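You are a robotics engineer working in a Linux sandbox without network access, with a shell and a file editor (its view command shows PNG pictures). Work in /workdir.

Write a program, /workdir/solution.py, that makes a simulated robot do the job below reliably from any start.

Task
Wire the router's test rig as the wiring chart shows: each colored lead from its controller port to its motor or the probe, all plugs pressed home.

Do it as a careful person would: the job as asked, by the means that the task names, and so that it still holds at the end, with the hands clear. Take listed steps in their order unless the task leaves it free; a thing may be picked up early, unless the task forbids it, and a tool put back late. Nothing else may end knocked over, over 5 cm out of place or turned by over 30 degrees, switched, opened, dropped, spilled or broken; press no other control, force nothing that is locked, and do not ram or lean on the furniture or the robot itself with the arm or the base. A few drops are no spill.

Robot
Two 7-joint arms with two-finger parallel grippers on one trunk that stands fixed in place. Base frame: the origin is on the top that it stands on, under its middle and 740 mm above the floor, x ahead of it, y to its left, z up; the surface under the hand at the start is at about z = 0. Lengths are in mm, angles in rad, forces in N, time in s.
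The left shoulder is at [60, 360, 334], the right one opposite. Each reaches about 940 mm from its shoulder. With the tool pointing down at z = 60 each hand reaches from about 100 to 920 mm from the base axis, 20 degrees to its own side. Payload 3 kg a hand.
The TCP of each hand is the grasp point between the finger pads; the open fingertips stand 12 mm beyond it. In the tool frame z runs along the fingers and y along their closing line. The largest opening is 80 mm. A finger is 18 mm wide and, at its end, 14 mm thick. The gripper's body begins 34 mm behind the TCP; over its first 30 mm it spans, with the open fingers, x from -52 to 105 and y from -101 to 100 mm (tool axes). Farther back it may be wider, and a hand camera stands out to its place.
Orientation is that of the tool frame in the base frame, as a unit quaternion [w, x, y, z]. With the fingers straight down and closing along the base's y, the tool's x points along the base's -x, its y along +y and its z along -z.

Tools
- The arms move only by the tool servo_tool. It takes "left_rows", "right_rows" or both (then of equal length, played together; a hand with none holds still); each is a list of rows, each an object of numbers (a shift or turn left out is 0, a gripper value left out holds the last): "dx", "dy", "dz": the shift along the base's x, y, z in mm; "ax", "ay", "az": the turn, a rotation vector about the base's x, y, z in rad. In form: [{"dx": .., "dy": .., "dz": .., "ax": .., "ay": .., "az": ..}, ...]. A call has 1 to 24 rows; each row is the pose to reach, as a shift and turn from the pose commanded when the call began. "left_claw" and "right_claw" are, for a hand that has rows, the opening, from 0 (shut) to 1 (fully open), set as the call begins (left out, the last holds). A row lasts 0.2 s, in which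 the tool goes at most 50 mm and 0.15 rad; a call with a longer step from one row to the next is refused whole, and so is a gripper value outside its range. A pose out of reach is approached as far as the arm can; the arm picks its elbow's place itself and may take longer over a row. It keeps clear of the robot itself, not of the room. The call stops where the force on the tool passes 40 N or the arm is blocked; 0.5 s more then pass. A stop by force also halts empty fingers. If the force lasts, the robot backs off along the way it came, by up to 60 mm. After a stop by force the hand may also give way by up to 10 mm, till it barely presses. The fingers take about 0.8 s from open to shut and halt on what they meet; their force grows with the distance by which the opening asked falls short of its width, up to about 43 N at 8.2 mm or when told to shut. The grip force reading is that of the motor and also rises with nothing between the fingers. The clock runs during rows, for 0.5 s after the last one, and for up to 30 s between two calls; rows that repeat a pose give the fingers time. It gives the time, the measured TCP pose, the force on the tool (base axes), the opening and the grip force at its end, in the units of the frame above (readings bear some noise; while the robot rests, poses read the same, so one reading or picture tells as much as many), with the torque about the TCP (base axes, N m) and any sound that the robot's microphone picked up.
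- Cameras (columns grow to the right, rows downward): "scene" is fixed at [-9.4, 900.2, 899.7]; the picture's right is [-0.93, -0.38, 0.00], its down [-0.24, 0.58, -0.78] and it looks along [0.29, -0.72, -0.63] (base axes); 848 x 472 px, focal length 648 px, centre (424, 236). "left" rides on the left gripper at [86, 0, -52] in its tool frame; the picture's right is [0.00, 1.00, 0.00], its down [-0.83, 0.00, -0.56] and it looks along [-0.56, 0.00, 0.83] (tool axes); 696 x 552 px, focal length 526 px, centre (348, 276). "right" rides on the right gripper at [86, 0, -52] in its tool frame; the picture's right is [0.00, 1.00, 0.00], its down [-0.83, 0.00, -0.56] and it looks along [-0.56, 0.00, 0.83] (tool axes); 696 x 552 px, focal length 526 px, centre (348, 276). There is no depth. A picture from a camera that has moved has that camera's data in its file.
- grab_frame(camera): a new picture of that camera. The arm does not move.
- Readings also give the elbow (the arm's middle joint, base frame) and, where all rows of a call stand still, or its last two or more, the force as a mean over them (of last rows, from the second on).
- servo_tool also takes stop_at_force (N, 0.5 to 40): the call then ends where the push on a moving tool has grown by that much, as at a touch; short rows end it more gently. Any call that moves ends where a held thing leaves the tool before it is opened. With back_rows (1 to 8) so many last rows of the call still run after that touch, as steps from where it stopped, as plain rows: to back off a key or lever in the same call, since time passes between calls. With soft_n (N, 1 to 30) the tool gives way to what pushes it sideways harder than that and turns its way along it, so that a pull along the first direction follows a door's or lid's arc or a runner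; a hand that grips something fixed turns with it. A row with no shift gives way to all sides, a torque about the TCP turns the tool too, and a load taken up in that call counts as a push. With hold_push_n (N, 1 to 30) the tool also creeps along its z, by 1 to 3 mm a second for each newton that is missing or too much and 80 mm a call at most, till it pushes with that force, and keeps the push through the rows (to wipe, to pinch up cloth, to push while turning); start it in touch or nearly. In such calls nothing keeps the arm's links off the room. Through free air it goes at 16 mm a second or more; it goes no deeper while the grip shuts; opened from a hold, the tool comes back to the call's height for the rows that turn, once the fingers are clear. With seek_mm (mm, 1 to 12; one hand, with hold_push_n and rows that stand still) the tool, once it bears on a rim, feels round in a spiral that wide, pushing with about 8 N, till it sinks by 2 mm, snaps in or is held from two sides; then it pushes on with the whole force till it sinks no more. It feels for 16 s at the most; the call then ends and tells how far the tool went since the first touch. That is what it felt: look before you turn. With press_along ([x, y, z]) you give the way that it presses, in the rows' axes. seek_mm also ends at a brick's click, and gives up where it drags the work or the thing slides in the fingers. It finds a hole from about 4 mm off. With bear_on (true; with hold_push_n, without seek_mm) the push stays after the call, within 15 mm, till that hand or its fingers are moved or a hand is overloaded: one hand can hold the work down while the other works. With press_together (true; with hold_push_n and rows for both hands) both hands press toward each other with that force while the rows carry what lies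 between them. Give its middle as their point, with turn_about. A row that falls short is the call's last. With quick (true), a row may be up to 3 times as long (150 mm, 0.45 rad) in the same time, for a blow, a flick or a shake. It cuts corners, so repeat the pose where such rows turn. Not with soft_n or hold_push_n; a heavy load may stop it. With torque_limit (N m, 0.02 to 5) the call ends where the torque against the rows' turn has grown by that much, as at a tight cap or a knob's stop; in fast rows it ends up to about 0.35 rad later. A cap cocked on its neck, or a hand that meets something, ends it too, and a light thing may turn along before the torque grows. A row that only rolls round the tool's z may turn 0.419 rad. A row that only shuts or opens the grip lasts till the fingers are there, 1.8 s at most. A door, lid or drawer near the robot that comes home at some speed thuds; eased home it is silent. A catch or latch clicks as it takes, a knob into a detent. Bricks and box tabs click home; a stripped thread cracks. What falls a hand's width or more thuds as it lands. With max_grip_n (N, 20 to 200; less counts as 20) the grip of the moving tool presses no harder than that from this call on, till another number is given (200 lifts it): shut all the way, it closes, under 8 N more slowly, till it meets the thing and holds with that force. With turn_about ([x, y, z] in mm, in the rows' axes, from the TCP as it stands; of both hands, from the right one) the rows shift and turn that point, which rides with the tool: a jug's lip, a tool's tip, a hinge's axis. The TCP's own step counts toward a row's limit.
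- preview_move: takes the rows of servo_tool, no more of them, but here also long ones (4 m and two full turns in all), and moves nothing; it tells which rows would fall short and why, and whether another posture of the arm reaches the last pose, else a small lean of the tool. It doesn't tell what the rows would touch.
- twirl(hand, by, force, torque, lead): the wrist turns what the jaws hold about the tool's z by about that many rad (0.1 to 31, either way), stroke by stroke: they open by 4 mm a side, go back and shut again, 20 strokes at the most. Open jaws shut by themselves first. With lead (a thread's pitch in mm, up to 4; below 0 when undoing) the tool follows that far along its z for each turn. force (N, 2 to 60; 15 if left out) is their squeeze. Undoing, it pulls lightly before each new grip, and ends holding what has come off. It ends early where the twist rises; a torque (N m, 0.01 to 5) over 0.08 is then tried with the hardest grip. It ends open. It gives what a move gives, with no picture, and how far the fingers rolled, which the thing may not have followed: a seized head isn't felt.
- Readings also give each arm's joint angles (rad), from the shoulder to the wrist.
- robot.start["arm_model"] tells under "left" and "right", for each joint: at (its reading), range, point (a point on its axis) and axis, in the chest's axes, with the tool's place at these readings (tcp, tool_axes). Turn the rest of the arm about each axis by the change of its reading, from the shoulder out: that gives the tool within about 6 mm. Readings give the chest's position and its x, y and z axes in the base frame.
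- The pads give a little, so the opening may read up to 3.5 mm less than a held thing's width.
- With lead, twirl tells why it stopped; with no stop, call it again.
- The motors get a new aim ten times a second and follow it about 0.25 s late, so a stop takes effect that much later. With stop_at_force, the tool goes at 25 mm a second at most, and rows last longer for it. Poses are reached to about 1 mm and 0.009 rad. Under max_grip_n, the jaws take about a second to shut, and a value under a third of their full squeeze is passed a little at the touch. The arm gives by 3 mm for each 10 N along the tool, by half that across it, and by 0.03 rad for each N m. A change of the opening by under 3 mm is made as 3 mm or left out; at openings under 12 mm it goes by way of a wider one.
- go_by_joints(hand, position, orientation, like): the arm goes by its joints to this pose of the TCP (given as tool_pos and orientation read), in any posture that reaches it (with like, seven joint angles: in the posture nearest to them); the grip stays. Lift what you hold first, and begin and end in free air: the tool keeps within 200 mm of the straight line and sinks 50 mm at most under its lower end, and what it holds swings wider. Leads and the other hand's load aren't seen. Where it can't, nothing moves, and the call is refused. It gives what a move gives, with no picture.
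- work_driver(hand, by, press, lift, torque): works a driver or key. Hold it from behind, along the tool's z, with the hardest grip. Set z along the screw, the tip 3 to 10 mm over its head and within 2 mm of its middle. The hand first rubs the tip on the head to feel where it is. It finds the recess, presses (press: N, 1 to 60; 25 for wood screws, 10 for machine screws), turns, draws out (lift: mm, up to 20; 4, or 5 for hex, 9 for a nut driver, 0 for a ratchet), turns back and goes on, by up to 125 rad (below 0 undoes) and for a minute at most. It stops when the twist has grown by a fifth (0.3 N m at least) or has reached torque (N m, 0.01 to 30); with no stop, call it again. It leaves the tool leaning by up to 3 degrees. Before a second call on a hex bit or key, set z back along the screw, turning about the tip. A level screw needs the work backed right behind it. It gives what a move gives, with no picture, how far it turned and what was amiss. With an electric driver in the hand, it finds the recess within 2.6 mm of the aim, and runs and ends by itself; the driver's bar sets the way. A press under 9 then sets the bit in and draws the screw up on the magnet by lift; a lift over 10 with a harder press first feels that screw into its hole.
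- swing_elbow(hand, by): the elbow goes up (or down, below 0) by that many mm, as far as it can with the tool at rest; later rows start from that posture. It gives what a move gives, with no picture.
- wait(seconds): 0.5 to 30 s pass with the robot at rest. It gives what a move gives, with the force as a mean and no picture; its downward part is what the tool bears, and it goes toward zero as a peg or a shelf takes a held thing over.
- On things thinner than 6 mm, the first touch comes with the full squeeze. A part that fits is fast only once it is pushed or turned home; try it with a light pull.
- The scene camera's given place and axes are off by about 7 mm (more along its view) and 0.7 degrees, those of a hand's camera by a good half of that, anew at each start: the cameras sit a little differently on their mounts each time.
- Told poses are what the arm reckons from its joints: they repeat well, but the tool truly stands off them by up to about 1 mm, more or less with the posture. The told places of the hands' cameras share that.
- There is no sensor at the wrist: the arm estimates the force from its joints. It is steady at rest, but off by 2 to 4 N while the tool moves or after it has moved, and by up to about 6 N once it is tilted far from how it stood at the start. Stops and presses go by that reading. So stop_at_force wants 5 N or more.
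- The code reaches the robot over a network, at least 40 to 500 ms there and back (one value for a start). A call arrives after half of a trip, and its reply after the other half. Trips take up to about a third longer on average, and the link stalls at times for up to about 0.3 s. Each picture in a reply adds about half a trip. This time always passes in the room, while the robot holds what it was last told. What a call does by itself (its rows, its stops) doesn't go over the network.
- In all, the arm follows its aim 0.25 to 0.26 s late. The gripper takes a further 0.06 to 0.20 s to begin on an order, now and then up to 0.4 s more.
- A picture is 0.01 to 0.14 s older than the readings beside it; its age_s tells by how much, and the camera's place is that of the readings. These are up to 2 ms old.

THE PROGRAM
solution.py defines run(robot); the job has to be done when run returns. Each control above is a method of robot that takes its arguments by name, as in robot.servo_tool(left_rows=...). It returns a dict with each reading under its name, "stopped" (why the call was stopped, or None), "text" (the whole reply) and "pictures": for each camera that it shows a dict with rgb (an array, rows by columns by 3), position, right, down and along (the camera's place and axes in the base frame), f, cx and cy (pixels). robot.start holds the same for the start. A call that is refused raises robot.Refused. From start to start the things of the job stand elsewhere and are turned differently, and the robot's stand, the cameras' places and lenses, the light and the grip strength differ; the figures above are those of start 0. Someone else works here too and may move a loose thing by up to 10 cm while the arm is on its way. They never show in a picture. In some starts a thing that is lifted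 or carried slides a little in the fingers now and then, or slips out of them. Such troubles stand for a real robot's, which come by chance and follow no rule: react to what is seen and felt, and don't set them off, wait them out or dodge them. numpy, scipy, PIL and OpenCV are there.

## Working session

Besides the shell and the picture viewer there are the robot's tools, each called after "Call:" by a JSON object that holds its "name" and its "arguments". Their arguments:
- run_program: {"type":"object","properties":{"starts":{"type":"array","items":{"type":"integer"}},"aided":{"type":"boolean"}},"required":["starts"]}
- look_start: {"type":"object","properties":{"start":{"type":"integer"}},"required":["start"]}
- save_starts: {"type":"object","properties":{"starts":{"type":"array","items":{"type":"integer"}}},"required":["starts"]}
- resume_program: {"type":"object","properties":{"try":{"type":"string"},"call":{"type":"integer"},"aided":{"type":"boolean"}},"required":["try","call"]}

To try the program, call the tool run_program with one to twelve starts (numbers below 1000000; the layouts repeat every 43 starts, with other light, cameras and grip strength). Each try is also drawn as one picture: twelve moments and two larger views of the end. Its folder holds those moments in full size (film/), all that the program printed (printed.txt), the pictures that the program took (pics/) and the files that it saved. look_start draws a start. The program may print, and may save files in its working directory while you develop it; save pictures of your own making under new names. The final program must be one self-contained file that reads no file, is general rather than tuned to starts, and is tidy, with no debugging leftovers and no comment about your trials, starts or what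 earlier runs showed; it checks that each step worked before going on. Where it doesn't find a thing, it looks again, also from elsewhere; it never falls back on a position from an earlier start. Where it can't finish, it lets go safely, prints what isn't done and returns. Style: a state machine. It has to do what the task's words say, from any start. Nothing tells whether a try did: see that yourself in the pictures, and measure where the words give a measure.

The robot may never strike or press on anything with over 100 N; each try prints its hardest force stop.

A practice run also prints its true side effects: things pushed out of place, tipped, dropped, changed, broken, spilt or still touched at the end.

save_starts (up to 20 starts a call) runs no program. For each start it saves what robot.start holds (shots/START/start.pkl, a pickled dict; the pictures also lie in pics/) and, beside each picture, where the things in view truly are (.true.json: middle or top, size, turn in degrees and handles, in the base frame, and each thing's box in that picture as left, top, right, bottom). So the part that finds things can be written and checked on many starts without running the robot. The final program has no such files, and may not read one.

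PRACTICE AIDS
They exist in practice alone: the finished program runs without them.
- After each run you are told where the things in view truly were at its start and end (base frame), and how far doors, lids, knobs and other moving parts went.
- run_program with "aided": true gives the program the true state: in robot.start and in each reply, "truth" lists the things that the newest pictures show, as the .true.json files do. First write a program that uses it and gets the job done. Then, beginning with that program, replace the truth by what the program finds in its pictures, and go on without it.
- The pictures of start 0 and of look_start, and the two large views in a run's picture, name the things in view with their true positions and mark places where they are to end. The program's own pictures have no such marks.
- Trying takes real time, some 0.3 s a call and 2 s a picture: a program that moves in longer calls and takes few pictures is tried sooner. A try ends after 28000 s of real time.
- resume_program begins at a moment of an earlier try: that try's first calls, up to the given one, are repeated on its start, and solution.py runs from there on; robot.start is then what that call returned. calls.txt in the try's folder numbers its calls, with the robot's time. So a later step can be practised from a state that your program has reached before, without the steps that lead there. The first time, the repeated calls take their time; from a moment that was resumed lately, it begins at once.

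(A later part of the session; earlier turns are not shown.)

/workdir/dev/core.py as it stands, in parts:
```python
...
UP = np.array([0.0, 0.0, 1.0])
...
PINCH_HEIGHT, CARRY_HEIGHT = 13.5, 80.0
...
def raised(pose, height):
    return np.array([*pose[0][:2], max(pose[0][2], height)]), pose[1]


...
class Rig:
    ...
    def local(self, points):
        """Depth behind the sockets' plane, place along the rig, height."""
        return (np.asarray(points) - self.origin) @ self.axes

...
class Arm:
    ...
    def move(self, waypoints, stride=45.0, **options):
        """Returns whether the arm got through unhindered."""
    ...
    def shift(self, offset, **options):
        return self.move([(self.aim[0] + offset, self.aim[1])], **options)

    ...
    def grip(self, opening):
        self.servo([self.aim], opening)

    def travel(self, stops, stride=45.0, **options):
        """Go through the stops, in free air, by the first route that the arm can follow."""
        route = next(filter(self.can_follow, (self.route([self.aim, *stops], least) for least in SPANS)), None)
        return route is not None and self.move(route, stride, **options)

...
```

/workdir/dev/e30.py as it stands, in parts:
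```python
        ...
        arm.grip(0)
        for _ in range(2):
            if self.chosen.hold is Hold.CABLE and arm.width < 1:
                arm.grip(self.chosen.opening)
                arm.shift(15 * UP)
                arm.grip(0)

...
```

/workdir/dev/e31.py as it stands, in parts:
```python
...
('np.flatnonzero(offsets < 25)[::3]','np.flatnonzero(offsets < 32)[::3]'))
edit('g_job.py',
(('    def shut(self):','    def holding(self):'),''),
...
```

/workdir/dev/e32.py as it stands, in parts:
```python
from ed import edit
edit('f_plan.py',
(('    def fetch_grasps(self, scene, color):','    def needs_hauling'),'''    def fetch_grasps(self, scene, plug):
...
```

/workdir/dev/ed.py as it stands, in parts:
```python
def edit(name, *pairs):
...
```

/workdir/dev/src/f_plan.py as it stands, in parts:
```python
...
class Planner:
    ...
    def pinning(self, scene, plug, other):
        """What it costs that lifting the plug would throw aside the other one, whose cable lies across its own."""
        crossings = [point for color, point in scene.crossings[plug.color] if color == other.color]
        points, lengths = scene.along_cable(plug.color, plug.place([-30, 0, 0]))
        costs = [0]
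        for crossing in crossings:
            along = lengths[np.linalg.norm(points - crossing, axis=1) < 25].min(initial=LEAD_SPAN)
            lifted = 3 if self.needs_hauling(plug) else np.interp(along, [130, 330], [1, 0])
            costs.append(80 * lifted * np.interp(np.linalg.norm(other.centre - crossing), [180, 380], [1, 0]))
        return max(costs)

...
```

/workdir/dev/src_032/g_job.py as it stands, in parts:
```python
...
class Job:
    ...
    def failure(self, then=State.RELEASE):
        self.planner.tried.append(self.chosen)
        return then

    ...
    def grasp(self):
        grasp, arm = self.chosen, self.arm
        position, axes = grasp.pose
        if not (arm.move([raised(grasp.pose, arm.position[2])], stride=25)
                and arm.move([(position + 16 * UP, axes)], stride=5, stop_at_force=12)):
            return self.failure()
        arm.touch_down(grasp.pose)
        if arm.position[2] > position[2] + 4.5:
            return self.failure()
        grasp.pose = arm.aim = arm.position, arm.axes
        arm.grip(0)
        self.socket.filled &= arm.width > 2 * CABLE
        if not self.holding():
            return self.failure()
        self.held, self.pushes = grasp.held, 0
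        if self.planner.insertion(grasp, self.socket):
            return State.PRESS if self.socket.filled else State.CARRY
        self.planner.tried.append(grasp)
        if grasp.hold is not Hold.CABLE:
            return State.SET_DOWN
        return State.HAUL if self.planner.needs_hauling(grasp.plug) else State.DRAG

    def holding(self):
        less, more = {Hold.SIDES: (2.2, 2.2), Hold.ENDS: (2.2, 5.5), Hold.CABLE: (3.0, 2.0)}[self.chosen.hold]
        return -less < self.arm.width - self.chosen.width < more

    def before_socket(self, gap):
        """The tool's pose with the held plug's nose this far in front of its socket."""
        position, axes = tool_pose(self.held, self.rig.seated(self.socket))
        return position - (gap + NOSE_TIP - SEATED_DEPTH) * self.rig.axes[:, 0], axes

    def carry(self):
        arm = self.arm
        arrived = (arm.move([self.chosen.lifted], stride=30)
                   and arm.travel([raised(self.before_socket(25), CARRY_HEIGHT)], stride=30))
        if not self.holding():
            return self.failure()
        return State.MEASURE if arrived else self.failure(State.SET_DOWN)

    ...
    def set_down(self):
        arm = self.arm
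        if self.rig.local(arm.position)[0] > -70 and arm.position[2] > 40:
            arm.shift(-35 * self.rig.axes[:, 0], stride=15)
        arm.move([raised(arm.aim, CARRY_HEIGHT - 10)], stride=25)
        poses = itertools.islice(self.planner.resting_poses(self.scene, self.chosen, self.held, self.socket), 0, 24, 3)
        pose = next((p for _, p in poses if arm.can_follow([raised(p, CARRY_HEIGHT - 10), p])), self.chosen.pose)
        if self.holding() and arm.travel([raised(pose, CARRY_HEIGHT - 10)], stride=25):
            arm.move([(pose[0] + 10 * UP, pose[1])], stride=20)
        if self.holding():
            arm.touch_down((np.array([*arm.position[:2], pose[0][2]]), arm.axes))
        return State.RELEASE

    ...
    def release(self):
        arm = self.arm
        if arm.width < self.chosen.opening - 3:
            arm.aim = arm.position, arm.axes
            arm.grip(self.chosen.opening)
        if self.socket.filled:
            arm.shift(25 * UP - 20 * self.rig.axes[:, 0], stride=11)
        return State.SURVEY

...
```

```bash
cd /workdir; cat dev/src/e_arm.py dev/src/c_rig.py
```

```text
# ---------------------------------------------------------------- arms

# How far the arm is kept unfolded on a route, in the order in which these are tried.
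SPANS = (290, 340, 245)


@cache
def hand_shape(opening):
    palm = [(x * half, y * 101, z) for half, z in ((22, -34), (32, -52), (32, -80))
            for x in np.linspace(-1, 1, 9) for y in np.linspace(-1, 1, 19) if 1 in (abs(x), abs(y))]
    fittings = [(x, y, z) for y in (-26, 0, 26)
                for x, z in ((-52, -45), (-53, -62), (-53, -82), (-50, -105), (60, -56), (92, -49), (105, -66))]
    fingers = [(x, side * (opening / 2 + y), z) for x in (-9, 9) for side in (-1, 1)
               for y, z in ((0, 12.5), (15, 12.5), (20, -6), (26, -25))]
    return np.array(palm + fittings + fingers)


def hand_points(pose, opening):
    """Points on the outside of the hand, at the pose and on the way down to it."""
    points = pose[0] + hand_shape(opening) @ pose[1].T
    return np.vstack([points + rise * UP for rise in (0, 14, 28)])


class Arm:
    """One arm: straight moves through waypoints, each a (position, axes) pair, and its camera."""

    def __init__(self, robot, hand):
        self.robot, self.hand, self.side = robot, hand, HANDS[hand]
        self.rig = None
        self.home = (np.array([415.0, 375.0 * self.side, 380.0]),
                     turn([1, 0, 0], -0.34 * self.side) @ tool_axes(0, 0.25))
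        self.aside = np.array([400.0, 620.0 * self.side, 400.0]), tool_axes(0.65 * self.side, 0.1)
        self.home_joints = np.array([0.3, -0.85, -0.4, 2.7, 0.0, 1.0, -3.15])
        self.shoulder = (np.array(robot.start["chest position"])
                         + np.array(robot.start["chest axes"]).T @ robot.start["arm_model"][hand]["point"][1])
        self.note(robot.start)

    def note(self, reply, aim=None):
        """Take over a reply's readings. Rows count from `self.aim`, the pose last commanded."""
        self.reply = reply
        w, x, y, z = reply[f"{self.hand}_orientation"]
        self.position = np.array(reply[f"{self.hand}_tool_pos"])
        self.axes = Rotation.from_quat([x, y, z, w]).as_matrix()
        self.force = np.array(reply[f"{self.hand}_contact_force"])
        self.width = reply[f"{self.hand}_grip_width"]
        self.joints = np.array(reply[f"{self.hand}_joint angles"])
        self.aim = aim if aim is not None and self.is_at(aim, 1.3, 0.012) else (self.position, self.axes)

    def is_at(self, pose, shift, angle):
        return (np.linalg.norm(self.position - pose[0]) < shift
                and np.linalg.norm(rotvec(self.axes @ pose[1].T)) < angle)

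    def row(self, pose):
        values = np.concatenate([pose[0] - self.aim[0], rotvec(pose[1] @ self.aim[1].T)])
        return dict(zip(("dx", "dy", "dz", "ax", "ay", "az"), values.tolist()))

    def outward_heading(self, axes):
        """The tool's heading, counted toward the arm's own side and on round the back, as the wrist can turn."""
        return wrap(self.side * np.arctan2(axes[1, 0], axes[0, 0]) - 1.1) + 1.1

    def swing(self, first, last):
        """How far the hand turns about the vertical from one pose to another."""
        return self.side * (self.outward_heading(last[1]) - self.outward_heading(first[1]))

    def between(self, first, last, share):
        """The pose part of the way from one pose to another."""
        swing = self.swing(first, last)
        tilt = rotvec(first[1].T @ turn(UP, -swing) @ last[1])
        return (first[0] + share * (last[0] - first[0]),
                turn(UP, share * swing) @ first[1] @ Rotation.from_rotvec(share * tilt).as_matrix())

    def steps(self, waypoints, stride):
        poses = []
        for first, last in zip([self.aim, *waypoints], waypoints):
            angle = 2 * np.linalg.norm(rotvec(self.between(first, last, 0.5)[1] @ first[1].T))
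            count = int(np.ceil(max(np.linalg.norm(last[0] - first[0]) / stride, angle / 0.135, 0.5)))
            poses += [self.between(first, last, step / count) for step in range(1, count + 1)]
        return poses

    def span(self, pose):
        """How far the arm is unfolded at the pose, and the way from the shoulder to the wrist."""
        out = pose[0] - WRIST * pose[1][:, 2] - self.shoulder
        return np.hypot(np.hypot(*out[:2]) - 88, out[2]), out

    def unfolded(self, pose, least):
        """The pose with the wrist leant and shifted outward till the arm spans `least`, and clear of the rig."""
        span, out = self.span(pose)
        if span >= least:
            return pose
        outward, tilt = unit(out * [1, 1, 0]), min((least - span) / WRIST, 0.4)
        position = pose[0] + (least - span - WRIST * tilt) * outward
        axes = turn(np.cross(UP, outward), tilt) @ pose[1]
        while self.rig.clearance(hand_points((position, axes), self.width)) < 20:
            position = position + 10 * UP
        return position, axes

    def route(self, stops, least):
        """Waypoints along the stops that bend round the shoulder where the arm would fold too far."""
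        poses = [self.between(first, last, share) for first, last in zip(stops, stops[1:]) for share in (0, 1 / 3, 2 / 3)]
        return [self.unfolded(pose, least) for pose in poses + [stops[-1]]] + [stops[-1]]

    def servo(self, poses, opening=None, **options):
        if opening is not None:
            options[f"{self.hand}_claw"] = opening / 80
        self.note(self.robot.servo_tool(**{f"{self.hand}_rows": [self.row(p) for p in poses]}, **options), poses[-1])

    @property
    def hindered(self):
        return bool(self.reply["stopped"]) or any("out of reach" in key for key in self.reply)

    def move(self, waypoints, stride=45.0, **options):
        """Returns whether the arm got through unhindered."""
        poses = self.steps(waypoints, stride)
        while poses:
            part, poses = poses[:20], poses[20:]
            self.servo(part, **options)
            if self.hindered:
                return False
            if poses:
                self.aim = part[-1]
        return True

    def shift(self, offset, **options):
        return self.move([(self.aim[0] + offset, self.aim[1])], **options)

    def touch_down(self, pose):
        """Go down to the pose gently. A stop counts as a touch only if a force remains or if it comes again."""
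        for _ in range(3):
            self.aim, height = (self.position, self.axes), self.position[2]
            self.move([raised(pose, (height + pose[0][2]) / 2), pose], stride=2.7, stop_at_force=6)
            if self.position[2] < pose[0][2] + 1.5 or self.force[2] > 5 or self.position[2] > height - 1:
                break

    def grip(self, opening):
        self.servo([self.aim], opening)

    def travel(self, stops, stride=45.0, **options):
        """Go through the stops, in free air, by the first route that the arm can follow."""
        route = next(filter(self.can_follow, (self.route([self.aim, *stops], least) for least in SPANS)), None)
        return route is not None and self.move(route, stride, **options)

    def gate(self, pose):
        """The place in the free corridor from which the hand goes down to that pose."""
        return np.array([np.clip(pose[0][0], CORRIDOR, self.home[0][0]), pose[0][1], max(pose[0][2], 190)]), pose[1]

    def climb(self):
        """Raise the hand by swinging the arm about its shoulder, which works even with the wrist at its end."""
        out, axes = self.position - self.shoulder, self.axes
        swings = [turn(np.cross(out, UP), angle) for angle in np.arange(0, 0.9, 0.1)]
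        poses = [(self.shoulder + swing @ out, swing @ axes) for swing in swings]
        self.move([pose for pose in poses if pose[0][2] < 320], stride=25)

    def go_home(self):
        """Up, out into the corridor and home; by the joints if that fails or leaves the arm in an odd posture."""
        for _ in range(3):
            if self.position[2] < CARRY_HEIGHT - 5:
                self.move([raised(self.aim, CARRY_HEIGHT)], stride=20)
            if not self.is_at(self.home, 10, 0.1) and not self.travel([self.gate(self.aim), self.home]):
                self.climb()
            if self.is_at(self.home, 10, 0.1) and np.abs(self.joints - self.home_joints).max() < 0.9:
                return True
            if self.position[2] > 200 and self.go_by_joints(self.home, self.home_joints):
                return True
        return self.is_at(self.home, 60, 0.4)

    def ease(self, pose):
        """Roughly how far the pose lies inside the arm's reach and away from the other arm's foot (mm)."""
        position, axes = pose
        span, out = self.span(pose)
        heading = self.outward_heading(axes)
        roll = heading - self.side * np.arctan2(out[1], out[0])
        apart = np.linalg.norm(([position, self.shoulder + out] - self.shoulder * [1, -1, 1])[:, :2], axis=1).min()
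        return min(span - 190, 700 - span, apart - 195, 150 * min(roll + 0.45, 5.0 - roll, heading + 1.5, 3.8 - heading))

    def strain(self, pose):
        """What speaks against a pose that the arm can just reach, or only folded up."""
        ease = self.ease(pose)
        return max(0, 20 - ease) + max(0, 80 - ease) / 15 + max(0, 305 - self.span(pose)[0]) / 6

    def can_follow(self, waypoints):
        try:
            reply = self.robot.preview_move(**{f"{self.hand}_rows": [self.row(p) for p in waypoints]})
        except self.robot.Refused:
            return False
        return "fall short" not in reply["text"]

    def go_by_joints(self, pose, like):
        x, y, z, w = Rotation.from_matrix(pose[1]).as_quat().tolist()
        try:
            self.note(self.robot.go_by_joints(hand=self.hand, position=pose[0].tolist(), orientation=[w, x, y, z],
                                              like=[float(j) for j in like]), pose)
        except self.robot.Refused:
            return False
        return self.is_at(pose, 10, 0.1)

    def look(self):
        view = View(self.robot.grab_frame(camera=self.hand)["pictures"][self.hand])
        return view.corrected(self.rig.mounts[self.hand]) if self.rig else view


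def move_together(robot, goals):
    """Move both arms at once, each straight to its pose."""
    count = max(len(arm.steps([pose], 45.0)) for arm, pose in goals)
    starts = [arm.aim for arm, _ in goals]
    for first in range(0, count, 20):
        shares = np.arange(first + 1, min(first + 20, count) + 1) / count
        paths = [[arm.between(start, pose, share) for share in shares] for start, (arm, pose) in zip(starts, goals)]
        reply = robot.servo_tool(**{f"{arm.hand}_rows": [arm.row(p) for p in path]
                                    for (arm, _), path in zip(goals, paths)})
        for (arm, _), path in zip(goals, paths):
            arm.note(reply, path[-1])
        if any(arm.hindered for arm, _ in goals):
            return False
    return True


# ---------------------------------------------------------------- the rig

@dataclass(eq=False)
class Socket:
    """A socket is `filled` while a plug sticks in it, and `loose` if that plug may not be home.

    `depths` tells how deep each camera saw the plug sit after it had been pressed home.
    """
    label: str
    on_controller: bool
    point: np.ndarray
    filled: bool = False
    loose: bool = False
    reseats: int = 0
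    depths: dict = field(default_factory=dict)

    @property
    def color(self):
        return next(color for color, label in CHART.items() if label == self.label)

    @property
    def name(self):
        if self.on_controller:
            return f"the controller's {self.label} port"
        return "the probe" if self.label == "PROBE" else f"the {self.label} motor"


@dataclass
class Rim:
    """A socket's white rim in one picture: its rough middle, pixels on its edges and the side of each."""
    hand: str
    view: View
    middle: np.ndarray
    pixels: np.ndarray
    sides: np.ndarray


def find_rims(hand, view):
    smooth = cv2.GaussianBlur(view.grey, (0, 0), 0.7)
    rims = []
    for threshold in range(45, 225, 12):
        contours, tree = cv2.findContours((smooth > threshold).astype(np.uint8), cv2.RETR_CCOMP,
                                          cv2.CHAIN_APPROX_NONE)
        for contour, links in zip(contours, tree[0] if contours else []):
            if links[3] >= 0 or links[2] < 0 or not 50 < len(contour) < 900:
                continue
            pixels = contour[:, 0] + 0.5
            rays = unit(view.rays(pixels))
            if rays[:, 0].min() < 0.2 or rays[:, 2].max() > -0.2:
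                continue
            outline = view.on_plane(pixels, view.at_height(pixels.mean(0), SOCKET_HEIGHT), level(0.0))
            size = np.ptp(outline[:, 1:], axis=0)
            middle = (outline.max(0) + outline.min(0)) / 2
            if (np.abs(size / RIM - 1).max() < 0.2 and view.shows(outline, 6).all()
                    and cv2.contourArea(outline[:, 1:].astype(np.float32)) > 0.88 * size.prod()
                    and all(np.linalg.norm(middle - rim.middle) > 15 for rim in rims)):
                rims.append(Rim(hand, view, middle, *rim_edges(view, middle, size)))
    return rims


def rim_edges(view, middle, size):
    run = np.linspace(-1, 1, 8)[:, None]
    sides = np.repeat([[1, 0], [-1, 0], [0, 1], [0, -1]], len(run), axis=0).astype(float)
    along = np.abs(sides[:, ::-1])
    points = middle + np.pad(sides * size / 2 + along * np.tile(run, (4, 1)) * (size / 2 - 4.5), ((0, 0), (1, 0)))
    pixels = view.project(points)
    normals = unit(view.project(points + np.pad(along, ((0, 0), (1, 0)))) - pixels)[:, ::-1] * [1, -1]
    outward = view.project(points + np.pad(sides, ((0, 0), (1, 0)))) - pixels
    normals *= np.sign((outward * normals).sum(1))[:, None]
    return pixels + falling_edges(view.grey, pixels, normals, 3)[:, None] * normals, sides


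def read_label(view, point, across):
    """How well each label fits the socket at `point`: a round hole is a probe's, the others bear a letter."""
    def patch(half_width, low, high, step):
        u, v = np.meshgrid(np.linspace(half_width, -half_width, 40), np.arange(high, low, -step))
        return sample(view.grey, view.project(point + u[..., None] * across + v[..., None] * UP))

    face = patch(12, -1.5, 1.5, 0.5).mean(0)
    if face[9:12].mean() + face[28:31].mean() > face[18:22].mean() + face[:2].mean():
        return {"PROBE": 1.0}
    strokes = {"X": [(0, 0, 1, 1), (1, 0, 0, 1)],
               "Y": [(0, 0, 0.5, 0.55), (1, 0, 0.5, 0.55), (0.5, 0.55, 0.5, 1)],
               "Z": [(0, 0, 1, 0), (1, 0, 0, 1), (0, 1, 1, 1)]}
    patches = [patch(0.9 * half, 18 - half, 30 + half, half / 20) for half in (7, 8, 9, 10)]
    scores = {}
    for letter, lines in strokes.items():
        drawn = np.zeros((40, 40), np.float32)
        for x0, y0, x1, y1 in (6 + 27 * np.array(lines)).round().astype(int).tolist():
            cv2.line(drawn, (x0, y0), (x1, y1), 1.0, 4)
        scores[letter] = max(0.0, *(cv2.matchTemplate(seen, drawn, cv2.TM_CCOEFF_NORMED).max() for seen in patches))
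    return scores


def calibrate(rims, groups):
    """Fit both cameras' errors, the sockets' plane and each group's place in it to the rims' edges.

    Returns the cameras' errors, the plane's origin and heading, the sockets' points and each rim's misfit.
    """
    pixels, sides = np.array([r.pixels for r in rims]), np.array([r.sides for r in rims])
    places, told = np.array([r.view.position for r in rims]), np.array([r.view.axes for r in rims])
    rays = np.array([r.view.rays(r.pixels) @ r.view.axes for r in rims])
    camera = np.array([list(HANDS).index(r.hand) for r in rims])
    middles = np.array([r.middle for r in rims])
    sight = middles - places
    scale = np.array([r.view.focal for r in rims]) / np.linalg.norm(sight, axis=1)
    scale = scale[:, None] * np.where(sides[..., 0] != 0, 1.0, np.hypot(*unit(sight)[:, :2].T)[:, None])
    rough = np.array([middles[groups == g, 1].mean() for g in range(groups.max() + 1)])

    def layout(x):
        origin, heading = np.array([np.median(middles[:, 0]) + x[12], 0, 0]), x[14] / 1000
        points = origin + (rough + x[16:])[:, None] * level(heading + np.pi / 2) + (SOCKET_HEIGHT + x[13]) * UP
        return x[:12].reshape(2, 6), origin, heading, points

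    def errors(x):
        mounts, _, heading, points = layout(x)
        axes = turn(UP, heading)
        eyes = (places + np.einsum("nij,nj->ni", told, mounts[camera, :3]) - points[groups]) @ axes
        ways = rays @ (told @ Rotation.from_rotvec(mounts[:, 3:] / 1000).as_matrix()[camera]).transpose(0, 2, 1) @ axes
        hits = eyes[:, None, 1:] - ways[..., 1:] * eyes[:, None, :1] / ways[..., :1]
        return (((hits * sides).sum(2) - np.abs(sides) @ RIM / 2) * scale - x[15]).ravel()

    slack = np.concatenate([np.tile([6, 6, 8, 9, 9, 9], 2), [20, 0.15, 30, 0.5], np.full(len(rough), 20)])
    fit = robust_fit(errors, slack, np.geomspace(10, 0.4, 12), 0.2)
    return *layout(fit), np.sqrt((errors(fit).reshape(pixels.shape[:2]) ** 2).mean(1))


def in_groups(rims):
    """The rims that lie in the common plane, sorted along it, and the number of the socket that each shows."""
    face = np.median([rim.middle[0] for rim in rims])
    rims = sorted((rim for rim in rims if abs(rim.middle[0] - face) < 45), key=lambda rim: rim.middle[1])
    return rims, np.concatenate([[0], np.cumsum(np.diff([rim.middle[1] for rim in rims]) > 20)])


class Rig:
    """The sockets with their labels, and the errors of the hand cameras."""

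    def __init__(self, rims):
        rims, groups = in_groups(rims)
        misfit = calibrate(rims, groups)[-1]
        rims, groups = in_groups([rim for rim, e in zip(rims, misfit) if e <= max(1.0, np.median(misfit))])
        mounts, self.origin, self.heading, points, _ = calibrate(rims, groups)
        self.mounts, self.axes = dict(zip(HANDS, mounts)), turn(UP, self.heading)
        self.sightings = {hand: len({id(rim.view) for rim in rims if rim.hand == hand}) for hand in HANDS}
        self.sockets = []
        for g, point in enumerate(points):
            votes = Counter()
            for rim in itertools.compress(rims, groups == g):
                scores = read_label(rim.view.corrected(self.mounts[rim.hand]), point, self.axes[:, 1])
                votes.update({label: score ** 4 for label, score in scores.items()})
            in_row = np.sum(np.linalg.norm(points - point, axis=1) < 70) > 1
            self.sockets.append(Socket(votes.most_common(1)[0][0], bool(in_row), point))

    @property
    def complete(self):
        found = sorted((s.label, s.on_controller) for s in self.sockets)
        wanted = sorted(itertools.product(CHART.values(), (False, True)))
        return found == wanted and min(self.sightings.values()) >= 4

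    def local(self, points):
        """Depth behind the sockets' plane, place along the rig, height."""
        return (np.asarray(points) - self.origin) @ self.axes

    def seated(self, socket):
        """The plug as it sits when it is home."""
        return Plug(socket.color, socket.point - SEATED_DEPTH * self.axes[:, 0], self.axes)

    @cached_property
    def controller(self):
        return np.mean([socket.point for socket in self.sockets if socket.on_controller], axis=0)

    def plugged(self, color):
        return [socket for socket in self.sockets if socket.color == color and socket.filled]

    def free(self, color):
        return [socket for socket in self.sockets if socket.color == color and not socket.filled]

    def tethers(self, color):
        """Where the cable of that color starts to bend, in front of the sockets that hold it."""
        return [socket.point - 80 * self.axes[:, 0] for socket in self.plugged(color)]

    @cached_property
    def housings(self):
        """Boxes in the rig's axes, as rows of (low corner, high corner)."""
        ports = [self.local(socket.point)[1] for socket in self.sockets if socket.on_controller]
        devices = [self.local(socket.point)[1] for socket in self.sockets if not socket.on_controller]
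        return np.array([([0, min(ports) - 31, 0], [BOARD_DEPTH, max(ports) + 31, CONTROLLER_TOP]),
                         *(([0, y - 32, 0], [BOARD_DEPTH, y + 32, DEVICE_TOP]) for y in devices)])

    @cached_property
    def surroundings(self):
        """Boxes round the board, the narrow gaps between the housings and whatever stands behind them."""
        low, high = self.housings[:, 0, 1].min(), self.housings[:, 1, 1].max()
        return np.array([([-BOARD_LEDGE, low - 15, 0], [BOARD_DEPTH, high + 15, BOARD_HEIGHT]),
                         ([0, low, 0], [BOARD_DEPTH, high, DEVICE_TOP]),
                         ([BOARD_DEPTH, -2000, 0], [2000, 2000, 300])])

    def blocks(self):
        """Boxes round the housings and the plugs that are home in them."""
        plugs = [SEATED_BOXES + self.local(s.point) for s in self.sockets if s.filled and not s.loose]
        return np.concatenate([self.housings, *plugs])

    def clearance(self, points):
        """How far the nearest of the points is from the rig, up to 30 mm."""
        local = self.local(points)
        local = local[local[:, 0] > SEATED_BOXES.min() - 30, None]
        low, high = np.concatenate([self.blocks(), self.surroundings]).transpose(1, 0, 2)
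        return np.maximum(low - local, local - high).max(2).min(initial=30)

    def under_cables(self, points):
        """For each point, whether it lies where a cable comes down from its socket."""
        offsets = self.local(points)[:, None] - self.local([s.point for s in self.sockets])
        return ((offsets[..., 0] > -135) & (np.abs(offsets[..., 1]) < 35) & [s.filled for s in self.sockets]).any(1)

    def hides(self, eye, points):
        """For each point, whether a block lies between it and the eye."""
        eye = self.local(eye)
        ways = self.local(points) - eye + 1e-9
        hidden = np.zeros(len(ways), bool)
        for low, high in self.blocks():
            first, last = (low - eye) / ways, (high - eye) / ways
            hidden |= np.minimum(first, last).max(1) < np.minimum(np.maximum(first, last).min(1), 1)
        return hidden
```

```bash
cd /workdir; cat dev/src/d_plugs.py dev/src/b_camera.py; cat dev/build.sh dev/tail_log.py dev/ed.py
```

```text
# ---------------------------------------------------------------- the leads

def rings(*sections):
    """Points round the x axis, for each (x, radius)."""
    circle = level(np.linspace(0, 2 * np.pi, 24, endpoint=False))[:, :2]
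    return np.array([[x, *(radius * spoke)] for x, radius in sections for spoke in circle])


def box(low, high, radius=0.0):
    """Points that span a box with rounded edges."""
    spokes = unit(np.array([s for s in itertools.product((0, 1, 2), repeat=3) if sum(s) == 2]))
    middle, half = np.add(high, low) / 2, np.subtract(high, low) / 2
    return np.unique([middle + np.array(signs) * (half - radius + radius * spoke)
                      for signs in itertools.product((1, -1), repeat=3) for spoke in spokes], axis=0)


FLAT_BODY = box(-BODY / 2, BODY / 2, 2.0)
ROUND_BODY = rings((-16, 7.42), (16, 7.42))
FLAT_NOSE = box([16, -7.25, -4.25], [NOSE_TIP - 1, 7.25, 4.25])
ROUND_NOSE = rings((16, 2.7), (23, 2.7), (25, 1.5))
TAIL = rings((-16, 4.7), (-28, 3.2))
FOOTPRINT = np.array([[x, y, 7.5] for x in np.arange(-27.5, 26, 2.5) for y in np.arange(-10, 11, 2.5)
                      if abs(x) < 17 or abs(y) < 6])


@dataclass(eq=False)
class Plug:
    """A plug's pose: its x points to the nose, its z away from the side that it lies on.

    A flat plug is `on_edge` if that is a narrow side, and `covered` if another cable runs over it.
    """
    color: str
    centre: np.ndarray
    axes: np.ndarray
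    on_edge: bool = False
    covered: bool = False
    score: float = 0.0

    @property
    def is_round(self):
        return CHART[self.color] == "PROBE"

    @property
    def width(self):
        return BODY[2] if self.is_round or self.on_edge else BODY[1]

    @property
    def height(self):
        return BODY[1] if self.on_edge else BODY[2]

    @property
    def heading(self):
        return np.arctan2(self.axes[1, 0], self.axes[0, 0])

    @property
    def pitch(self):
        return -np.arcsin(self.axes[2, 0])

    @property
    def body(self):
        return self.place(ROUND_BODY if self.is_round else FLAT_BODY[:, [0, 2, 1]] if self.on_edge else FLAT_BODY)

    @property
    def nose(self):
        return self.place(ROUND_NOSE if self.is_round else FLAT_NOSE[:, [0, 2, 1]] if self.on_edge else FLAT_NOSE)

    def place(self, points):
        return self.centre + np.asarray(points) @ self.axes.T

    def seen_from(self, position, axes):
        """The plug's pose in the frame of a tool."""
        return replace(self, centre=(self.centre - position) @ axes, axes=axes.T @ self.axes)

    def carried_to(self, position, axes):
        """The other way round: where the held plug is when the tool is at that pose."""
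        return replace(self, centre=position + axes @ self.centre, axes=axes @ self.axes)

    def moved(self, change):
        """Shifted and turned by `change`, which counts along and about the plug's own axes."""
        return replace(self, centre=self.place(change[:3]), axes=self.axes @ Rotation.from_rotvec(change[3:]).as_matrix())


def lying(color, point, heading, on_edge=False):
    return Plug(color, np.array([point[0], point[1], BODY[1 if on_edge else 2] / 2]), turn(UP, heading), on_edge)


def hull_of(view, points):
    pixels = view.project(points)
    return pixels[cv2.convexHull(pixels.astype(np.float32), returnPoints=False)[:, 0]]


def outside_hull(hull, pixels):
    """How far the pixels lie outside a convex outline (below zero inside it)."""
    normals = unit((np.roll(hull, -1, 0) - hull)[:, ::-1] * [1, -1])
    return (pixels @ normals.T - (hull * normals).sum(1)).max(1)


def outside_color(view, plug, pixels):
    """The same for the patch in which the plug shows its color: its body less the nose or tail in front of it."""
    distance = outside_hull(hull_of(view, plug.body), pixels)
    ahead = (view.position - plug.centre) @ plug.axes[:, 0]
    if abs(ahead) > BODY[0] / 2:
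        cover = plug.nose if ahead > 0 else plug.place(TAIL)
        distance = np.maximum(distance, -outside_hull(hull_of(view, cover), pixels))
    return distance


def color_share(view, plug, mask=None):
    """The share of that patch which does show the color, or else which lies in `mask`."""
    hull = hull_of(view, plug.body)
    pixels = np.stack(np.meshgrid(*np.linspace(hull.min(0), hull.max(0), 24).T), -1).reshape(-1, 2)
    pixels = pixels[(outside_color(view, plug, pixels) < 0) & view.holds(pixels)]
    return sample(view.masks[plug.color] if mask is None else mask, pixels, 0).mean() if len(pixels) > 30 else 0.0


def color_edges(view, guess, wanted):
    """Pixels on the outline of the plug's color, near where `guess` would show and `wanted` holds."""
    mask = view.masks[guess.color]
    contours = cv2.findContours(mask, cv2.RETR_LIST, cv2.CHAIN_APPROX_NONE)[0]
    pixels = np.vstack([np.zeros((0, 1, 2)), *contours])[:, 0] + 0.5
    near = outside_hull(hull_of(view, guess.body), pixels) < 8 * view.scale(guess.centre)
    pixels = pixels[view.holds(pixels, 4) & near & wanted(pixels)]
    pixels = pixels[::1 + len(pixels) // 160]
    soft = cv2.GaussianBlur(mask.astype(np.float32), (0, 0), 1.5)
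    normals = unit(1e-9 + np.stack([sample(soft, pixels - d) - sample(soft, pixels + d) for d in np.eye(2)], -1))
    chroma = view.chroma * cv2.dilate(mask, np.ones((7, 7), np.uint8)) * (mask | (view.any_color == 0))
    return pixels + falling_edges(chroma, pixels, normals, 2)[:, None] * normals


def is_bulky(view, plug, pixels):
    """Whether the pixels lie at a patch of the plug's color that is too thick for a cable."""
    scale = view.scale(plug.centre)
    core = cv2.distanceTransform(view.masks[plug.color], cv2.DIST_L2, 5) > 3.4 * scale
    return sample(cv2.distanceTransform((~core).astype(np.uint8), cv2.DIST_L2, 5), pixels) < 6.5 * scale


def is_beside(view, points, pixels):
    return outside_hull(hull_of(view, points), pixels) > 0


def fit_plug(view, guess, slack, wanted):
    """Fit the plug to the `wanted` part of its color's outline; `slack` tells how far it may be from `guess`."""
    pixels, scale = color_edges(view, guess, wanted), view.scale(guess.centre)
    if len(pixels) < 30:
        return replace(guess, score=0.0)
    fits = []
    for tolerances in (np.geomspace(2.0, 0.2, 12), np.geomspace(0.5, 0.2, 8)):
        plug = guess.moved(robust_fit(lambda change: outside_color(view, guess.moved(change), pixels) / scale,
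                                      slack, tolerances, 40 / len(pixels)))
        misfit = np.abs(outside_color(view, plug, pixels))
        on_outline = np.sum(misfit < 0.6 + 0.3 * scale) / (np.sum(misfit < 1 + 3 * scale) + 5)
        plug.score = color_share(view, plug) * on_outline
        fits.append(plug)
        if plug.score > 0.75:
            break
    return max(fits, key=lambda fit: fit.score)


def tail_evidence(view, plug):
    """How clearly the black tail, and then the cable, leave the plug's back end: from 0 to 1."""
    tail = view.project(plug.place([[x, y, 2] for x in (-21, -23, -25) for y in (-1, 1)]))
    cable = view.project(plug.place([[x, y, z] for x in (-33, -37) for y in (-3, 0, 3) for z in (0, -3)]))
    nose = view.project(plug.place([[x, 0, 2] for x in (21, 23, 25)]))
    dark = [np.clip(1.3 - 2 * sample(view.brightness, p), 0, 1) * (1 - sample(view.any_color, p, 0))
            for p in (tail, nose)]
    wired = min(1.0, 3 * sample(view.masks[plug.color], cable, 0).mean())
    return dark[0].mean() * (0.5 + 0.5 * wired) - 0.3 * dark[1].mean() + 0.1 * wired


def find_plugs(view, color, allowed, slack):
    """The loose plugs of one color. They are the patches too thick for a cable, in the `allowed` pixels."""
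    mask = view.masks[color] & allowed
    mask |= cv2.morphologyEx(mask, cv2.MORPH_CLOSE, np.ones((13, 13), np.uint8)) & view.any_color
    pixels = np.column_stack([columns, rows]) + 0.5
    depth = (view.at_height(pixels, BODY[2] / 2) - view.position) @ view.axes[:, 2]
    thick = np.zeros_like(mask)
    thick[rows, columns] = cv2.distanceTransform(mask, cv2.DIST_L2, 5)[rows, columns] * depth / view.focal > 5.3
    count, _, _, middles = cv2.connectedComponentsWithStats(thick)
    plugs = []
    for middle in middles[1:count]:
        fits = []
        for on_edge in (False, True):
            point = view.at_height(middle + 0.5, BODY[1 if on_edge else 2] / 2)
            guess = max((lying(color, point, h, on_edge) for h in np.linspace(-np.pi, np.pi, 36, endpoint=False)),
                        key=lambda p: tail_evidence(view, p) + color_share(view, p))
            fits.append(fit_plug(view, guess, slack, partial(is_bulky, view, guess)))
            if guess.is_round or fits[0].score > 0.88:
                break
        doubt = np.interp(view.scale(point), [1.5, 2.5], [0.24, 0.08])
        plug = max(fits, key=lambda fit: fit.score - doubt * fit.on_edge)
        plug.score *= np.clip(0.2 + 1.6 * tail_evidence(view, plug), 0, 1)
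        plug.covered = color_share(view, plug, view.any_color - view.masks[color]) > 0.06
        plugs.append(plug)
    return [plug for plug in plugs if plug.score > 0.15]


def find_crossings(view, color):
    """Where other leads run over this one, so that its color is broken off: pairs of their color and a point."""
    _, pieces, sizes, _ = cv2.connectedComponentsWithStats(view.masks[color])
    pieces = np.where(sizes[pieces, cv2.CC_STAT_AREA] > 25, pieces, 0).astype(np.uint16)
    window = np.ones((31, 31), np.uint8)
    between_two = cv2.dilate(pieces, window) > cv2.erode(pieces - 1, window).astype(int) + 1
    return [(other, view.at_height(pixel, CABLE)) for other in CHART if other != color
            for pixel in cv2.connectedComponentsWithStats(view.masks[other] * between_two)[3][1:]]


def on_cable(view, color, point):
    """Where the cable truly is that shows at this point of the table: the higher it arches, the thicker it looks."""
    sight = np.array([*point[:2], CABLE / 2]) - view.position
    window = view.project(view.position + sight) + np.mgrid[-12:13, -12:13].T
    thickness = 2 * sample(cv2.distanceTransform(view.masks[color], cv2.DIST_L2, 5), window, 0).max()
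    on_table = CABLE * view.focal / (sight @ view.axes[:, 2])
    return view.position + sight * np.clip(on_table / (thickness + 1e-6), 0.65, 1)


def depth_in_socket(view, seated):
    """How much deeper than `seated` a plug appears to sit, or None if there is none."""
    front = seated.place(box([12, -14, -9], [40, 14, 9]))
    plug = fit_plug(view, seated.moved([-3, 0, 0, 0, 0, 0]), SEATED_SLACK,
                    lambda pixels: is_bulky(view, seated, pixels) & is_beside(view, front, pixels))
    return (plug.centre - seated.centre) @ seated.axes[:, 0] if plug.score > 0.4 else None


def fit_held(view, expected):
    """The plug as it is seen between the fingers."""
    cable = expected.place(box([-60, -6, -3], [-25, 6, 6]))
    return fit_plug(view, expected, HELD_SLACK, partial(is_beside, view, cable))


class Scene:
    """The loose plugs and points on the cables that some views show on the table."""

    def __init__(self, views, rig, slack):
        self.rig = rig
        self.crossings = {color: [hit for view in views for hit in find_crossings(view, color)] for color in CHART}
        found, points = [], {color: [] for color in CHART}
        for view in views:
            rows, columns = np.nonzero(view.any_color)
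            spots = view.at_height(np.column_stack([columns, rows]) + 0.5, CABLE / 2)
            local = rig.local(spots)
            allowed = np.zeros_like(view.any_color)
            allowed[rows, columns] = (~rig.hides(view.position, spots) & (spots[:, 0] > 40)
                                      & (local[:, 0] < BOARD_DEPTH - 20) & (np.abs(spots[:, 1]) < 720))
            plugs = [plug for color in CHART for plug in find_plugs(view, color, allowed, slack)]
            for plug in plugs:
                plug.score *= 1.0 if view.shows(plug.place([[30, 0, 0], [-40, 0, 0]])).all() else 0.5
                outline = hull_of(view, plug.centre + 1.2 * (plug.body - plug.centre))
                own = cv2.fillConvexPoly(np.zeros_like(allowed), outline.astype(np.int32), 1) & view.masks[plug.color]
                allowed[own > 0] = 0
            found += [plug for plug in plugs if rig.local(plug.centre)[0] < 20 or rig.clearance([plug.centre]) > 0]
            for color in CHART:
                points[color].append(spots[(view.masks[color] & allowed)[rows, columns] > 0])
        self.cables = {color: np.unique(np.round(np.vstack(p) / 2.5), axis=0) * 2.5 for color, p in points.items()}
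        self.plugs, wanted = [], Counter(socket.color for socket in rig.sockets if not socket.filled)
        for plug in sorted(found, key=lambda p: -p.score):
            same = self.of(plug.color)
            if len(same) < wanted[plug.color] and all(np.linalg.norm(p.centre - plug.centre) > 22 for p in same):
                self.plugs.append(plug)
        self.missing = [color for color in CHART if len(self.of(color)) < wanted[color]]

    def of(self, color):
        return [plug for plug in self.plugs if plug.color == color]

    def refine(self, view, point):
        """Take over what a closer view shows round that point. From its side, a plug on edge looks like a flat one."""
        def close(places):
            return np.linalg.norm((places - point)[..., :2], axis=-1) < 45

        near = Scene([view], self.rig, NEAR_SLACK)
        for plug in near.plugs:
            from_side = abs(unit((plug.centre - view.position)[:2]) @ plug.axes[:2, 0]) < 0.5
            if from_side and plug.centre[2] > BODY[2] / 2 + 0.7:
                plug.on_edge |= any(old.on_edge and np.linalg.norm(old.centre - plug.centre) < 15
                                    for old in self.of(plug.color))
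        self.plugs = ([plug for plug in self.plugs if not close(plug.centre)]
                      + [plug for plug in near.plugs if close(plug.centre)])
        for color, points in self.cables.items():
            self.cables[color] = np.vstack([points[~close(points)], near.cables[color][close(near.cables[color])]])

    def tops(self, color):
        """How high each point of a cable reaches: it rises toward the sockets that it hangs from."""
        tops = np.full(len(self.cables[color]), CABLE)
        for socket in self.rig.plugged(color):
            distance = np.linalg.norm(self.cables[color] - socket.point, axis=1)
            tops = np.maximum(tops, np.interp(distance, [80, 185], [SOCKET_HEIGHT, CABLE]))
        return tops

    def obstacles(self, plug, but_cable=False):
        """Points on all else that lies about; their z is the height of its top."""
        parts = []
        for color, points in self.cables.items():
            distance = np.linalg.norm(points - plug.centre, axis=1)
            tops = np.maximum(self.tops(color), (plug.covered & (distance < 40)) * (plug.height + CABLE))
            wanted = np.full(len(points), True) if color != plug.color else (distance > 48) & (not but_cable)
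            parts.append(np.column_stack([points[:, :2], tops])[wanted])
        parts += [other.place(FOOTPRINT) for other in self.plugs
                  if other.color != plug.color or np.linalg.norm(other.centre - plug.centre) > 22]
        return np.vstack(parts)

    def along_cable(self, color, start):
        """The cable's points and how far along it each is from `start`; stretches of it may be hidden."""
        points = np.vstack([start, self.cables[color]])
        tree = KDTree(points[:, :2])
        near, far = (tree.sparse_distance_matrix(tree, gap, output_type="coo_matrix").tocsr() for gap in (15, 110))
        distance = dijkstra(near.maximum(minimum_spanning_tree(far)), directed=False, indices=0)
        return points[np.isfinite(distance)][1:], distance[np.isfinite(distance)][1:]

    def from_known_end(self, color):
        """The same from the end of a lead that is known, when its other plug is out of sight."""
        points = self.cables[color]
        known = [*(plug.place([-30, 0, 0]) for plug in self.of(color)), *self.rig.tethers(color), points.mean(0)]
        return self.along_cable(color, points[np.argmin(np.linalg.norm(points - known[0], axis=1))])

    def unseen_plug(self, color):
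        """A guess at a plug that is out of sight: beyond the last that shows of its cable, or behind the rig."""
        points, lengths = self.from_known_end(color)
        last = points[np.argmax(lengths)]
        way = unit(last - points[lengths > lengths.max() - 60].mean(0) + 1e-6)
        unseen = np.clip(LEAD_SPAN - 60 - lengths.max(), 30, 300)
        if unseen > 90 and self.rig.clearance([last + 35 * self.rig.axes[:, 0]]) < 0:
            way = self.rig.axes[:, 0]
        return replace(lying(color, last + unseen * way, np.arctan2(way[1], way[0])), covered=True)

    def cable_at(self, color, point):
        """The cable's middle and heading at that point, or None where it is not one straight strand."""
        near = self.cables[color][np.linalg.norm(self.cables[color][:, :2] - point[:2], axis=1) < 15]
        if len(near) < 12:
            return None
        _, spread, ways = np.linalg.svd(near[:, :2] - near[:, :2].mean(0), full_matrices=False)
        return (near.mean(0), np.arctan2(ways[0, 1], ways[0, 0])) if spread[1] < 0.42 * spread[0] else None


# ---------------------------------------------------------------- cameras

class View:
    """A picture with its camera's pose."""

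    def __init__(self, picture):
        self.rgb = np.asarray(picture["rgb"])
        self.focal = picture["f"]
        self.centre = np.array([picture["cx"], picture["cy"]])
        self.position = np.array(picture["position"])
        self.axes = np.column_stack([picture["right"], picture["down"], picture["along"]])

    def corrected(self, mount):
        """The view with the camera's error taken out: a shift in mm and a turn in mrad, in its own axes."""
        view = copy.copy(self)
        view.position = self.position + self.axes @ mount[:3]
        view.axes = self.axes @ Rotation.from_rotvec(mount[3:] / 1000).as_matrix()
        return view

    def project(self, points):
        local = (np.asarray(points) - self.position) @ self.axes
        return self.centre + self.focal * local[..., :2] / np.maximum(local[..., 2:], 1.0)

    def scale(self, point):
        """Pixels for each mm at that point."""
        return self.focal / np.linalg.norm(point - self.position)

    def rays(self, pixels):
        flat = (np.asarray(pixels) - self.centre) / self.focal
        return np.concatenate([flat, np.ones(flat.shape[:-1] + (1,))], -1) @ self.axes.T

    def on_plane(self, pixels, point, normal):
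        rays = self.rays(pixels)
        return self.position + rays * (((point - self.position) @ normal) / (rays @ normal))[..., None]

    def at_height(self, pixels, z):
        return self.on_plane(pixels, z * UP, UP)

    def holds(self, pixels, margin=0):
        return np.all((pixels > margin) & (pixels < np.array(self.rgb.shape[1::-1]) - margin), -1)

    def shows(self, points, margin=0):
        return self.holds(self.project(points), margin)

    @cached_property
    def grey(self):
        return self.rgb.astype(np.float32).mean(2)

    @cached_property
    def hsv(self):
        """Hue, saturation and value, with the color cast taken out by the pale surfaces."""
        rgb = cv2.GaussianBlur(self.rgb.astype(np.float32), (0, 0), 0.6)
        some = rgb[::4, ::4].reshape(-1, 3)
        top = some.max(1)
        pale = some[(top > 0.5 * np.percentile(top, 80)) & (top < 250) & (some.min(1) > 0.68 * top)]
        cast = np.median(pale / pale.mean(1, keepdims=True), 0) if len(pale) > 100 else np.ones(3, np.float32)
        return cv2.cvtColor(np.minimum(rgb / cast / 255, 1), cv2.COLOR_RGB2HSV)

    @cached_property
    def brightness(self):
        return self.hsv[..., 2] / np.percentile(self.hsv[::4, ::4, 2], 70)

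    @cached_property
    def chroma(self):
        return self.hsv[..., 1] * self.brightness

    @cached_property
    def masks(self):
        hue, saturation = self.hsv[..., 0], self.hsv[..., 1]
        masks = {color: (np.abs((hue - middle + 180) % 360 - 180) < spread) & (saturation > least) & (self.chroma > 0.09)
                 for color, (middle, spread, least) in TINTS.items()}
        return {color: cv2.medianBlur(mask.astype(np.uint8), 3) for color, mask in masks.items()}

    @cached_property
    def any_color(self):
        return np.bitwise_or.reduce(list(self.masks.values()))


def sample(image, pixels, order=1):
    return map_coordinates(image, [pixels[..., 1] - 0.5, pixels[..., 0] - 0.5], order=order, mode="nearest")


def falling_edges(image, pixels, normals, reach):
    """Offsets along `normals` at which `image` falls most steeply."""
    steps = np.arange(-reach - 2, reach + 2.01, 0.5)
    profile = sample(image, pixels[:, None] + steps[None, :, None] * normals[:, None])
    slope = -np.gradient(profile, axis=1)
    peak = slope[:, 4:-4].argmax(1) + 4
    top = slope[np.arange(len(peak)), peak]
    near = np.abs(steps[None] - steps[peak][:, None]) < 2.1
    weight = np.clip(slope - 0.35 * top[:, None], 0, None) * near + 1e-9 * near
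    return (weight * steps).sum(1) / weight.sum(1)


#!/bin/bash
cd /workdir
cat dev/src/*.py > dev/core.py
if [ -n "$1" ]; then cat dev/core.py dev/devlog.py dev/tail_$1.py > solution.py; else cp dev/core.py solution.py; fi
python3 -m py_compile solution.py && echo built $(wc -l < solution.py)
MOST_ROUNDS = 34
def _pl(p): return '%s(%.1f,%.1f,%.1f h%.0f p%.2f r%.2f s%.2f%s)' % (p.color[0], *p.centre, np.degrees(p.heading), p.pitch, np.arctan2(p.axes[2, 1], p.axes[2, 2]), p.score, ' cov' * int(p.covered) + ' EDGE' * int(p.on_edge))
def _ps(p): return '%s(%d,%d h%.0f s%.1f%s)' % (p.color[0], *p.centre[:2], np.degrees(p.heading), p.score, ' cov' * int(p.covered) + ' EDGE' * int(p.on_edge))
def _truth(robot, color=None):
    return ' '.join('%s(%d,%d,%d h%d t%d)' % (t['name'][0], *t['centre'], (t['yaw'] + 270) % 360 - 180, t['tilt']) for t in robot.truth or [] if t['name'].endswith('plug') and (color is None or t['name'].startswith(color)))
def run(robot):
    robot = Spy(robot); drive(robot, Job(robot), State.LOCATE_RIG)
def drive(robot, job, state):
    import traceback
    trail = ['']; fail = job.failure
    def failure(*a):
        log('  FAILED in', state.name); trail[-1] += '!%s@%d' % (state.name[:4], robot.n); return fail(*a)
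    job.failure = failure
    try:
        while state is not State.DONE:
            log('==', state.name, 'call', robot.n); robot.tag = state.name; t = _time.process_time()
            new = job.step(state); g = job.chosen
            if _time.process_time() - t > 4: log('  cpu %.1f' % (_time.process_time() - t))
            if state is State.LOCATE_RIG and job.rig: log('  rig', job.rig.mounts, job.rig.origin, job.rig.heading, [(s.label, s.on_controller, s.point.round(1).tolist()) for s in job.rig.sockets]); _pk.dump(job.rig.mounts, open('mounts.pkl', 'wb')); _pk.dump({k: v if k != 'sockets' else [(s.label, s.on_controller, s.point) for s in v] for k, v in job.rig.__dict__.items()}, open('rig.pkl', 'wb'))
            if state in (State.SURVEY, State.SEARCH) and job.scene: log('  scene', *map(_ps, job.scene.plugs), job.scene.missing or '', 'filled', ''.join(str(int(s.filled)) for s in job.rig.sockets)); log('  truth', _truth(robot))
            if state is State.SEARCH: trail.append('?%s@%d' % (''.join(c[0] for c in job.scene.missing), robot.n))
            if state in (State.PLAN, State.INSPECT) and g and new is not State.GIVE_UP and new is not State.SEARCH: log('  grasp', g.hold.name, g.arm.hand, _pl(g.plug), g.pose[0], 'lean %.2f cost %.0f' % (g.lean, g.cost), '->', job.socket.name, _truth(robot, g.plug.color) if state is State.INSPECT else '')
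            if new is State.INSPECT: trail.append(g.plug.color[0] + ('HAUL' if job.planner.needs_hauling(g.plug) else g.hold.name[0] if not g.roll else 'R%d' % g.roll) + 'b' * int(g.hold is Hold.SIDES and g.held.axes[0, 0] < 0) + 'x' * int(g.arm.side * g.pose[0][1] < 0) + 'e' * int(g.plug.on_edge and not g.roll))
            if state is State.RESEAT: trail.append('RESEAT@%d' % robot.n)
            if state is State.MEASURE and job.held:
                a = job.arm; log('  held', _pl(job.held.carried_to(a.position, a.axes)), 'in tool', job.held.centre, 'was', g.held.centre, _truth(robot, g.plug.color))
            if state is State.PRESS: log('  depth %.1f' % job.nose_depth()); trail[-1] += '+' if job.socket.filled else '-@%d' % robot.n
            state = new
    except Exception:
        log(traceback.format_exc()); print(traceback.format_exc()[-600:])
    msg = ' '.join(trail) + ' | t=%s real %.0f' % (robot.last['t'], _time.time() - _T0)
    log('TRAIL', msg); print(msg)
def edit(name, *pairs):
    p='/workdir/dev/src/'+name; s=open(p).read()
    for old,new in pairs:
        if isinstance(old,tuple):
            a=s.index(old[0]); b=s.index(old[1],a) if old[1] else len(s); s=s[:a]+new+s[b:]
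        else:
            assert s.count(old)==1,(name,old,s.count(old)); s=s.replace(old,new)
    open(p,'w').write(s)
```

```bash
cd /workdir/dev && python3 - <<'E'
from ed import edit
edit('g_job.py',
("""        if not self.holding():
            return self.failure()
        self.held, self.pushes = grasp.held, 0
""","""        if not self.holding():
            arm.shift(6 * UP, stride=3, stop_at_force=8)
            return self.failure()
        self.held, self.pushes = grasp.held, 0
"""),
("""    def carry(self):
        arm = self.arm
        arrived = (arm.move([self.chosen.lifted], stride=30)
                   and arm.travel([raised(self.before_socket(25), CARRY_HEIGHT)], stride=30))
""","""    def lift(self, height):
        \"\"\"Lift the held plug, and bring it in front of the rig if it lay beside it.\"\"\"
        position, axes = raised(self.arm.aim, height)
        back = max(0, self.rig.local(position)[0] + 55) * self.rig.axes[:, 0]
        return self.arm.move([(position, axes), (position - back, axes)], stride=28)

    def carry(self):
        above = raised(self.before_socket(25), CARRY_HEIGHT)
        arrived = self.lift(CARRY_HEIGHT) and self.arm.travel([above], stride=30)
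"""),
("""        arm.move([raised(arm.aim, CARRY_HEIGHT - 10)], stride=25)
        poses =""","""        self.lift(CARRY_HEIGHT - 10)
        poses ="""),
("""        if arm.width < self.chosen.opening - 3:
            arm.aim = arm.position, arm.axes
            arm.grip(self.chosen.opening)
""","""        for _ in range(2):
            if arm.width < self.chosen.opening - 3:
                arm.aim = arm.position, arm.axes
                arm.grip(self.chosen.opening)
"""))
edit('f_plan.py',("lifted = 3 if self.needs_hauling","lifted = 6 if self.needs_hauling"))
E
./build.sh log; cat t_order.py | head -40; ls ../runs | tail -30
```

```text
built 1798
"""t_order.py RUN:N ...: best order of work"""
from t_plan import *
def order(run,n,verbose=False):
    sc,P,V=setup(run,n)
    unseen=[sc.unseen_plug(c) for c in sc.missing if len(sc.cables[c])]
    ends=[(p,P.socket_for(sc,p)) for p in sc.plugs+unseen]
    H=np.array([[0 if e is o else P.harm(sc,*e,*o) for o in ends] for e in ends])
    nm=[p.color[0]+'mc'[s.on_controller]+'?'*(p in unseen) for p,s in ends]
    best=min(itertools.permutations(range(len(ends))),key=lambda o:np.triu(H[np.ix_(o,o)]).sum())
    h=P.haste(sc,ends)
    print(run,n,' '.join(nm[i] for i in best),'| %d |'%np.triu(H[np.ix_(best,best)]).sum(),' '.join('%s:%d'%(nm[i],h[i]) for i in np.argsort(h)[:5]))
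    if verbose: print(nm); print(H.round())
    return ' '.join(nm[i] for i in best)
if __name__=='__main__':
    for a in sys.argv[1:]: order(a.split(':')[0],int(a.split(':')[1]),len(sys.argv)<3)
028_start39
028_start40
028_start41
028_start8
029_start1
029_start19
029_start29
029_start3
029_start32
029_start33
029_start4
029_start41
029_start42
029_start5
029_start62
029_start84
030_start62
031_start62
032_start105
032_start127
032_start44
032_start46
032_start50
032_start53
032_start65
032_start72
032_start76
032_start77
032_start78
032_start79
```

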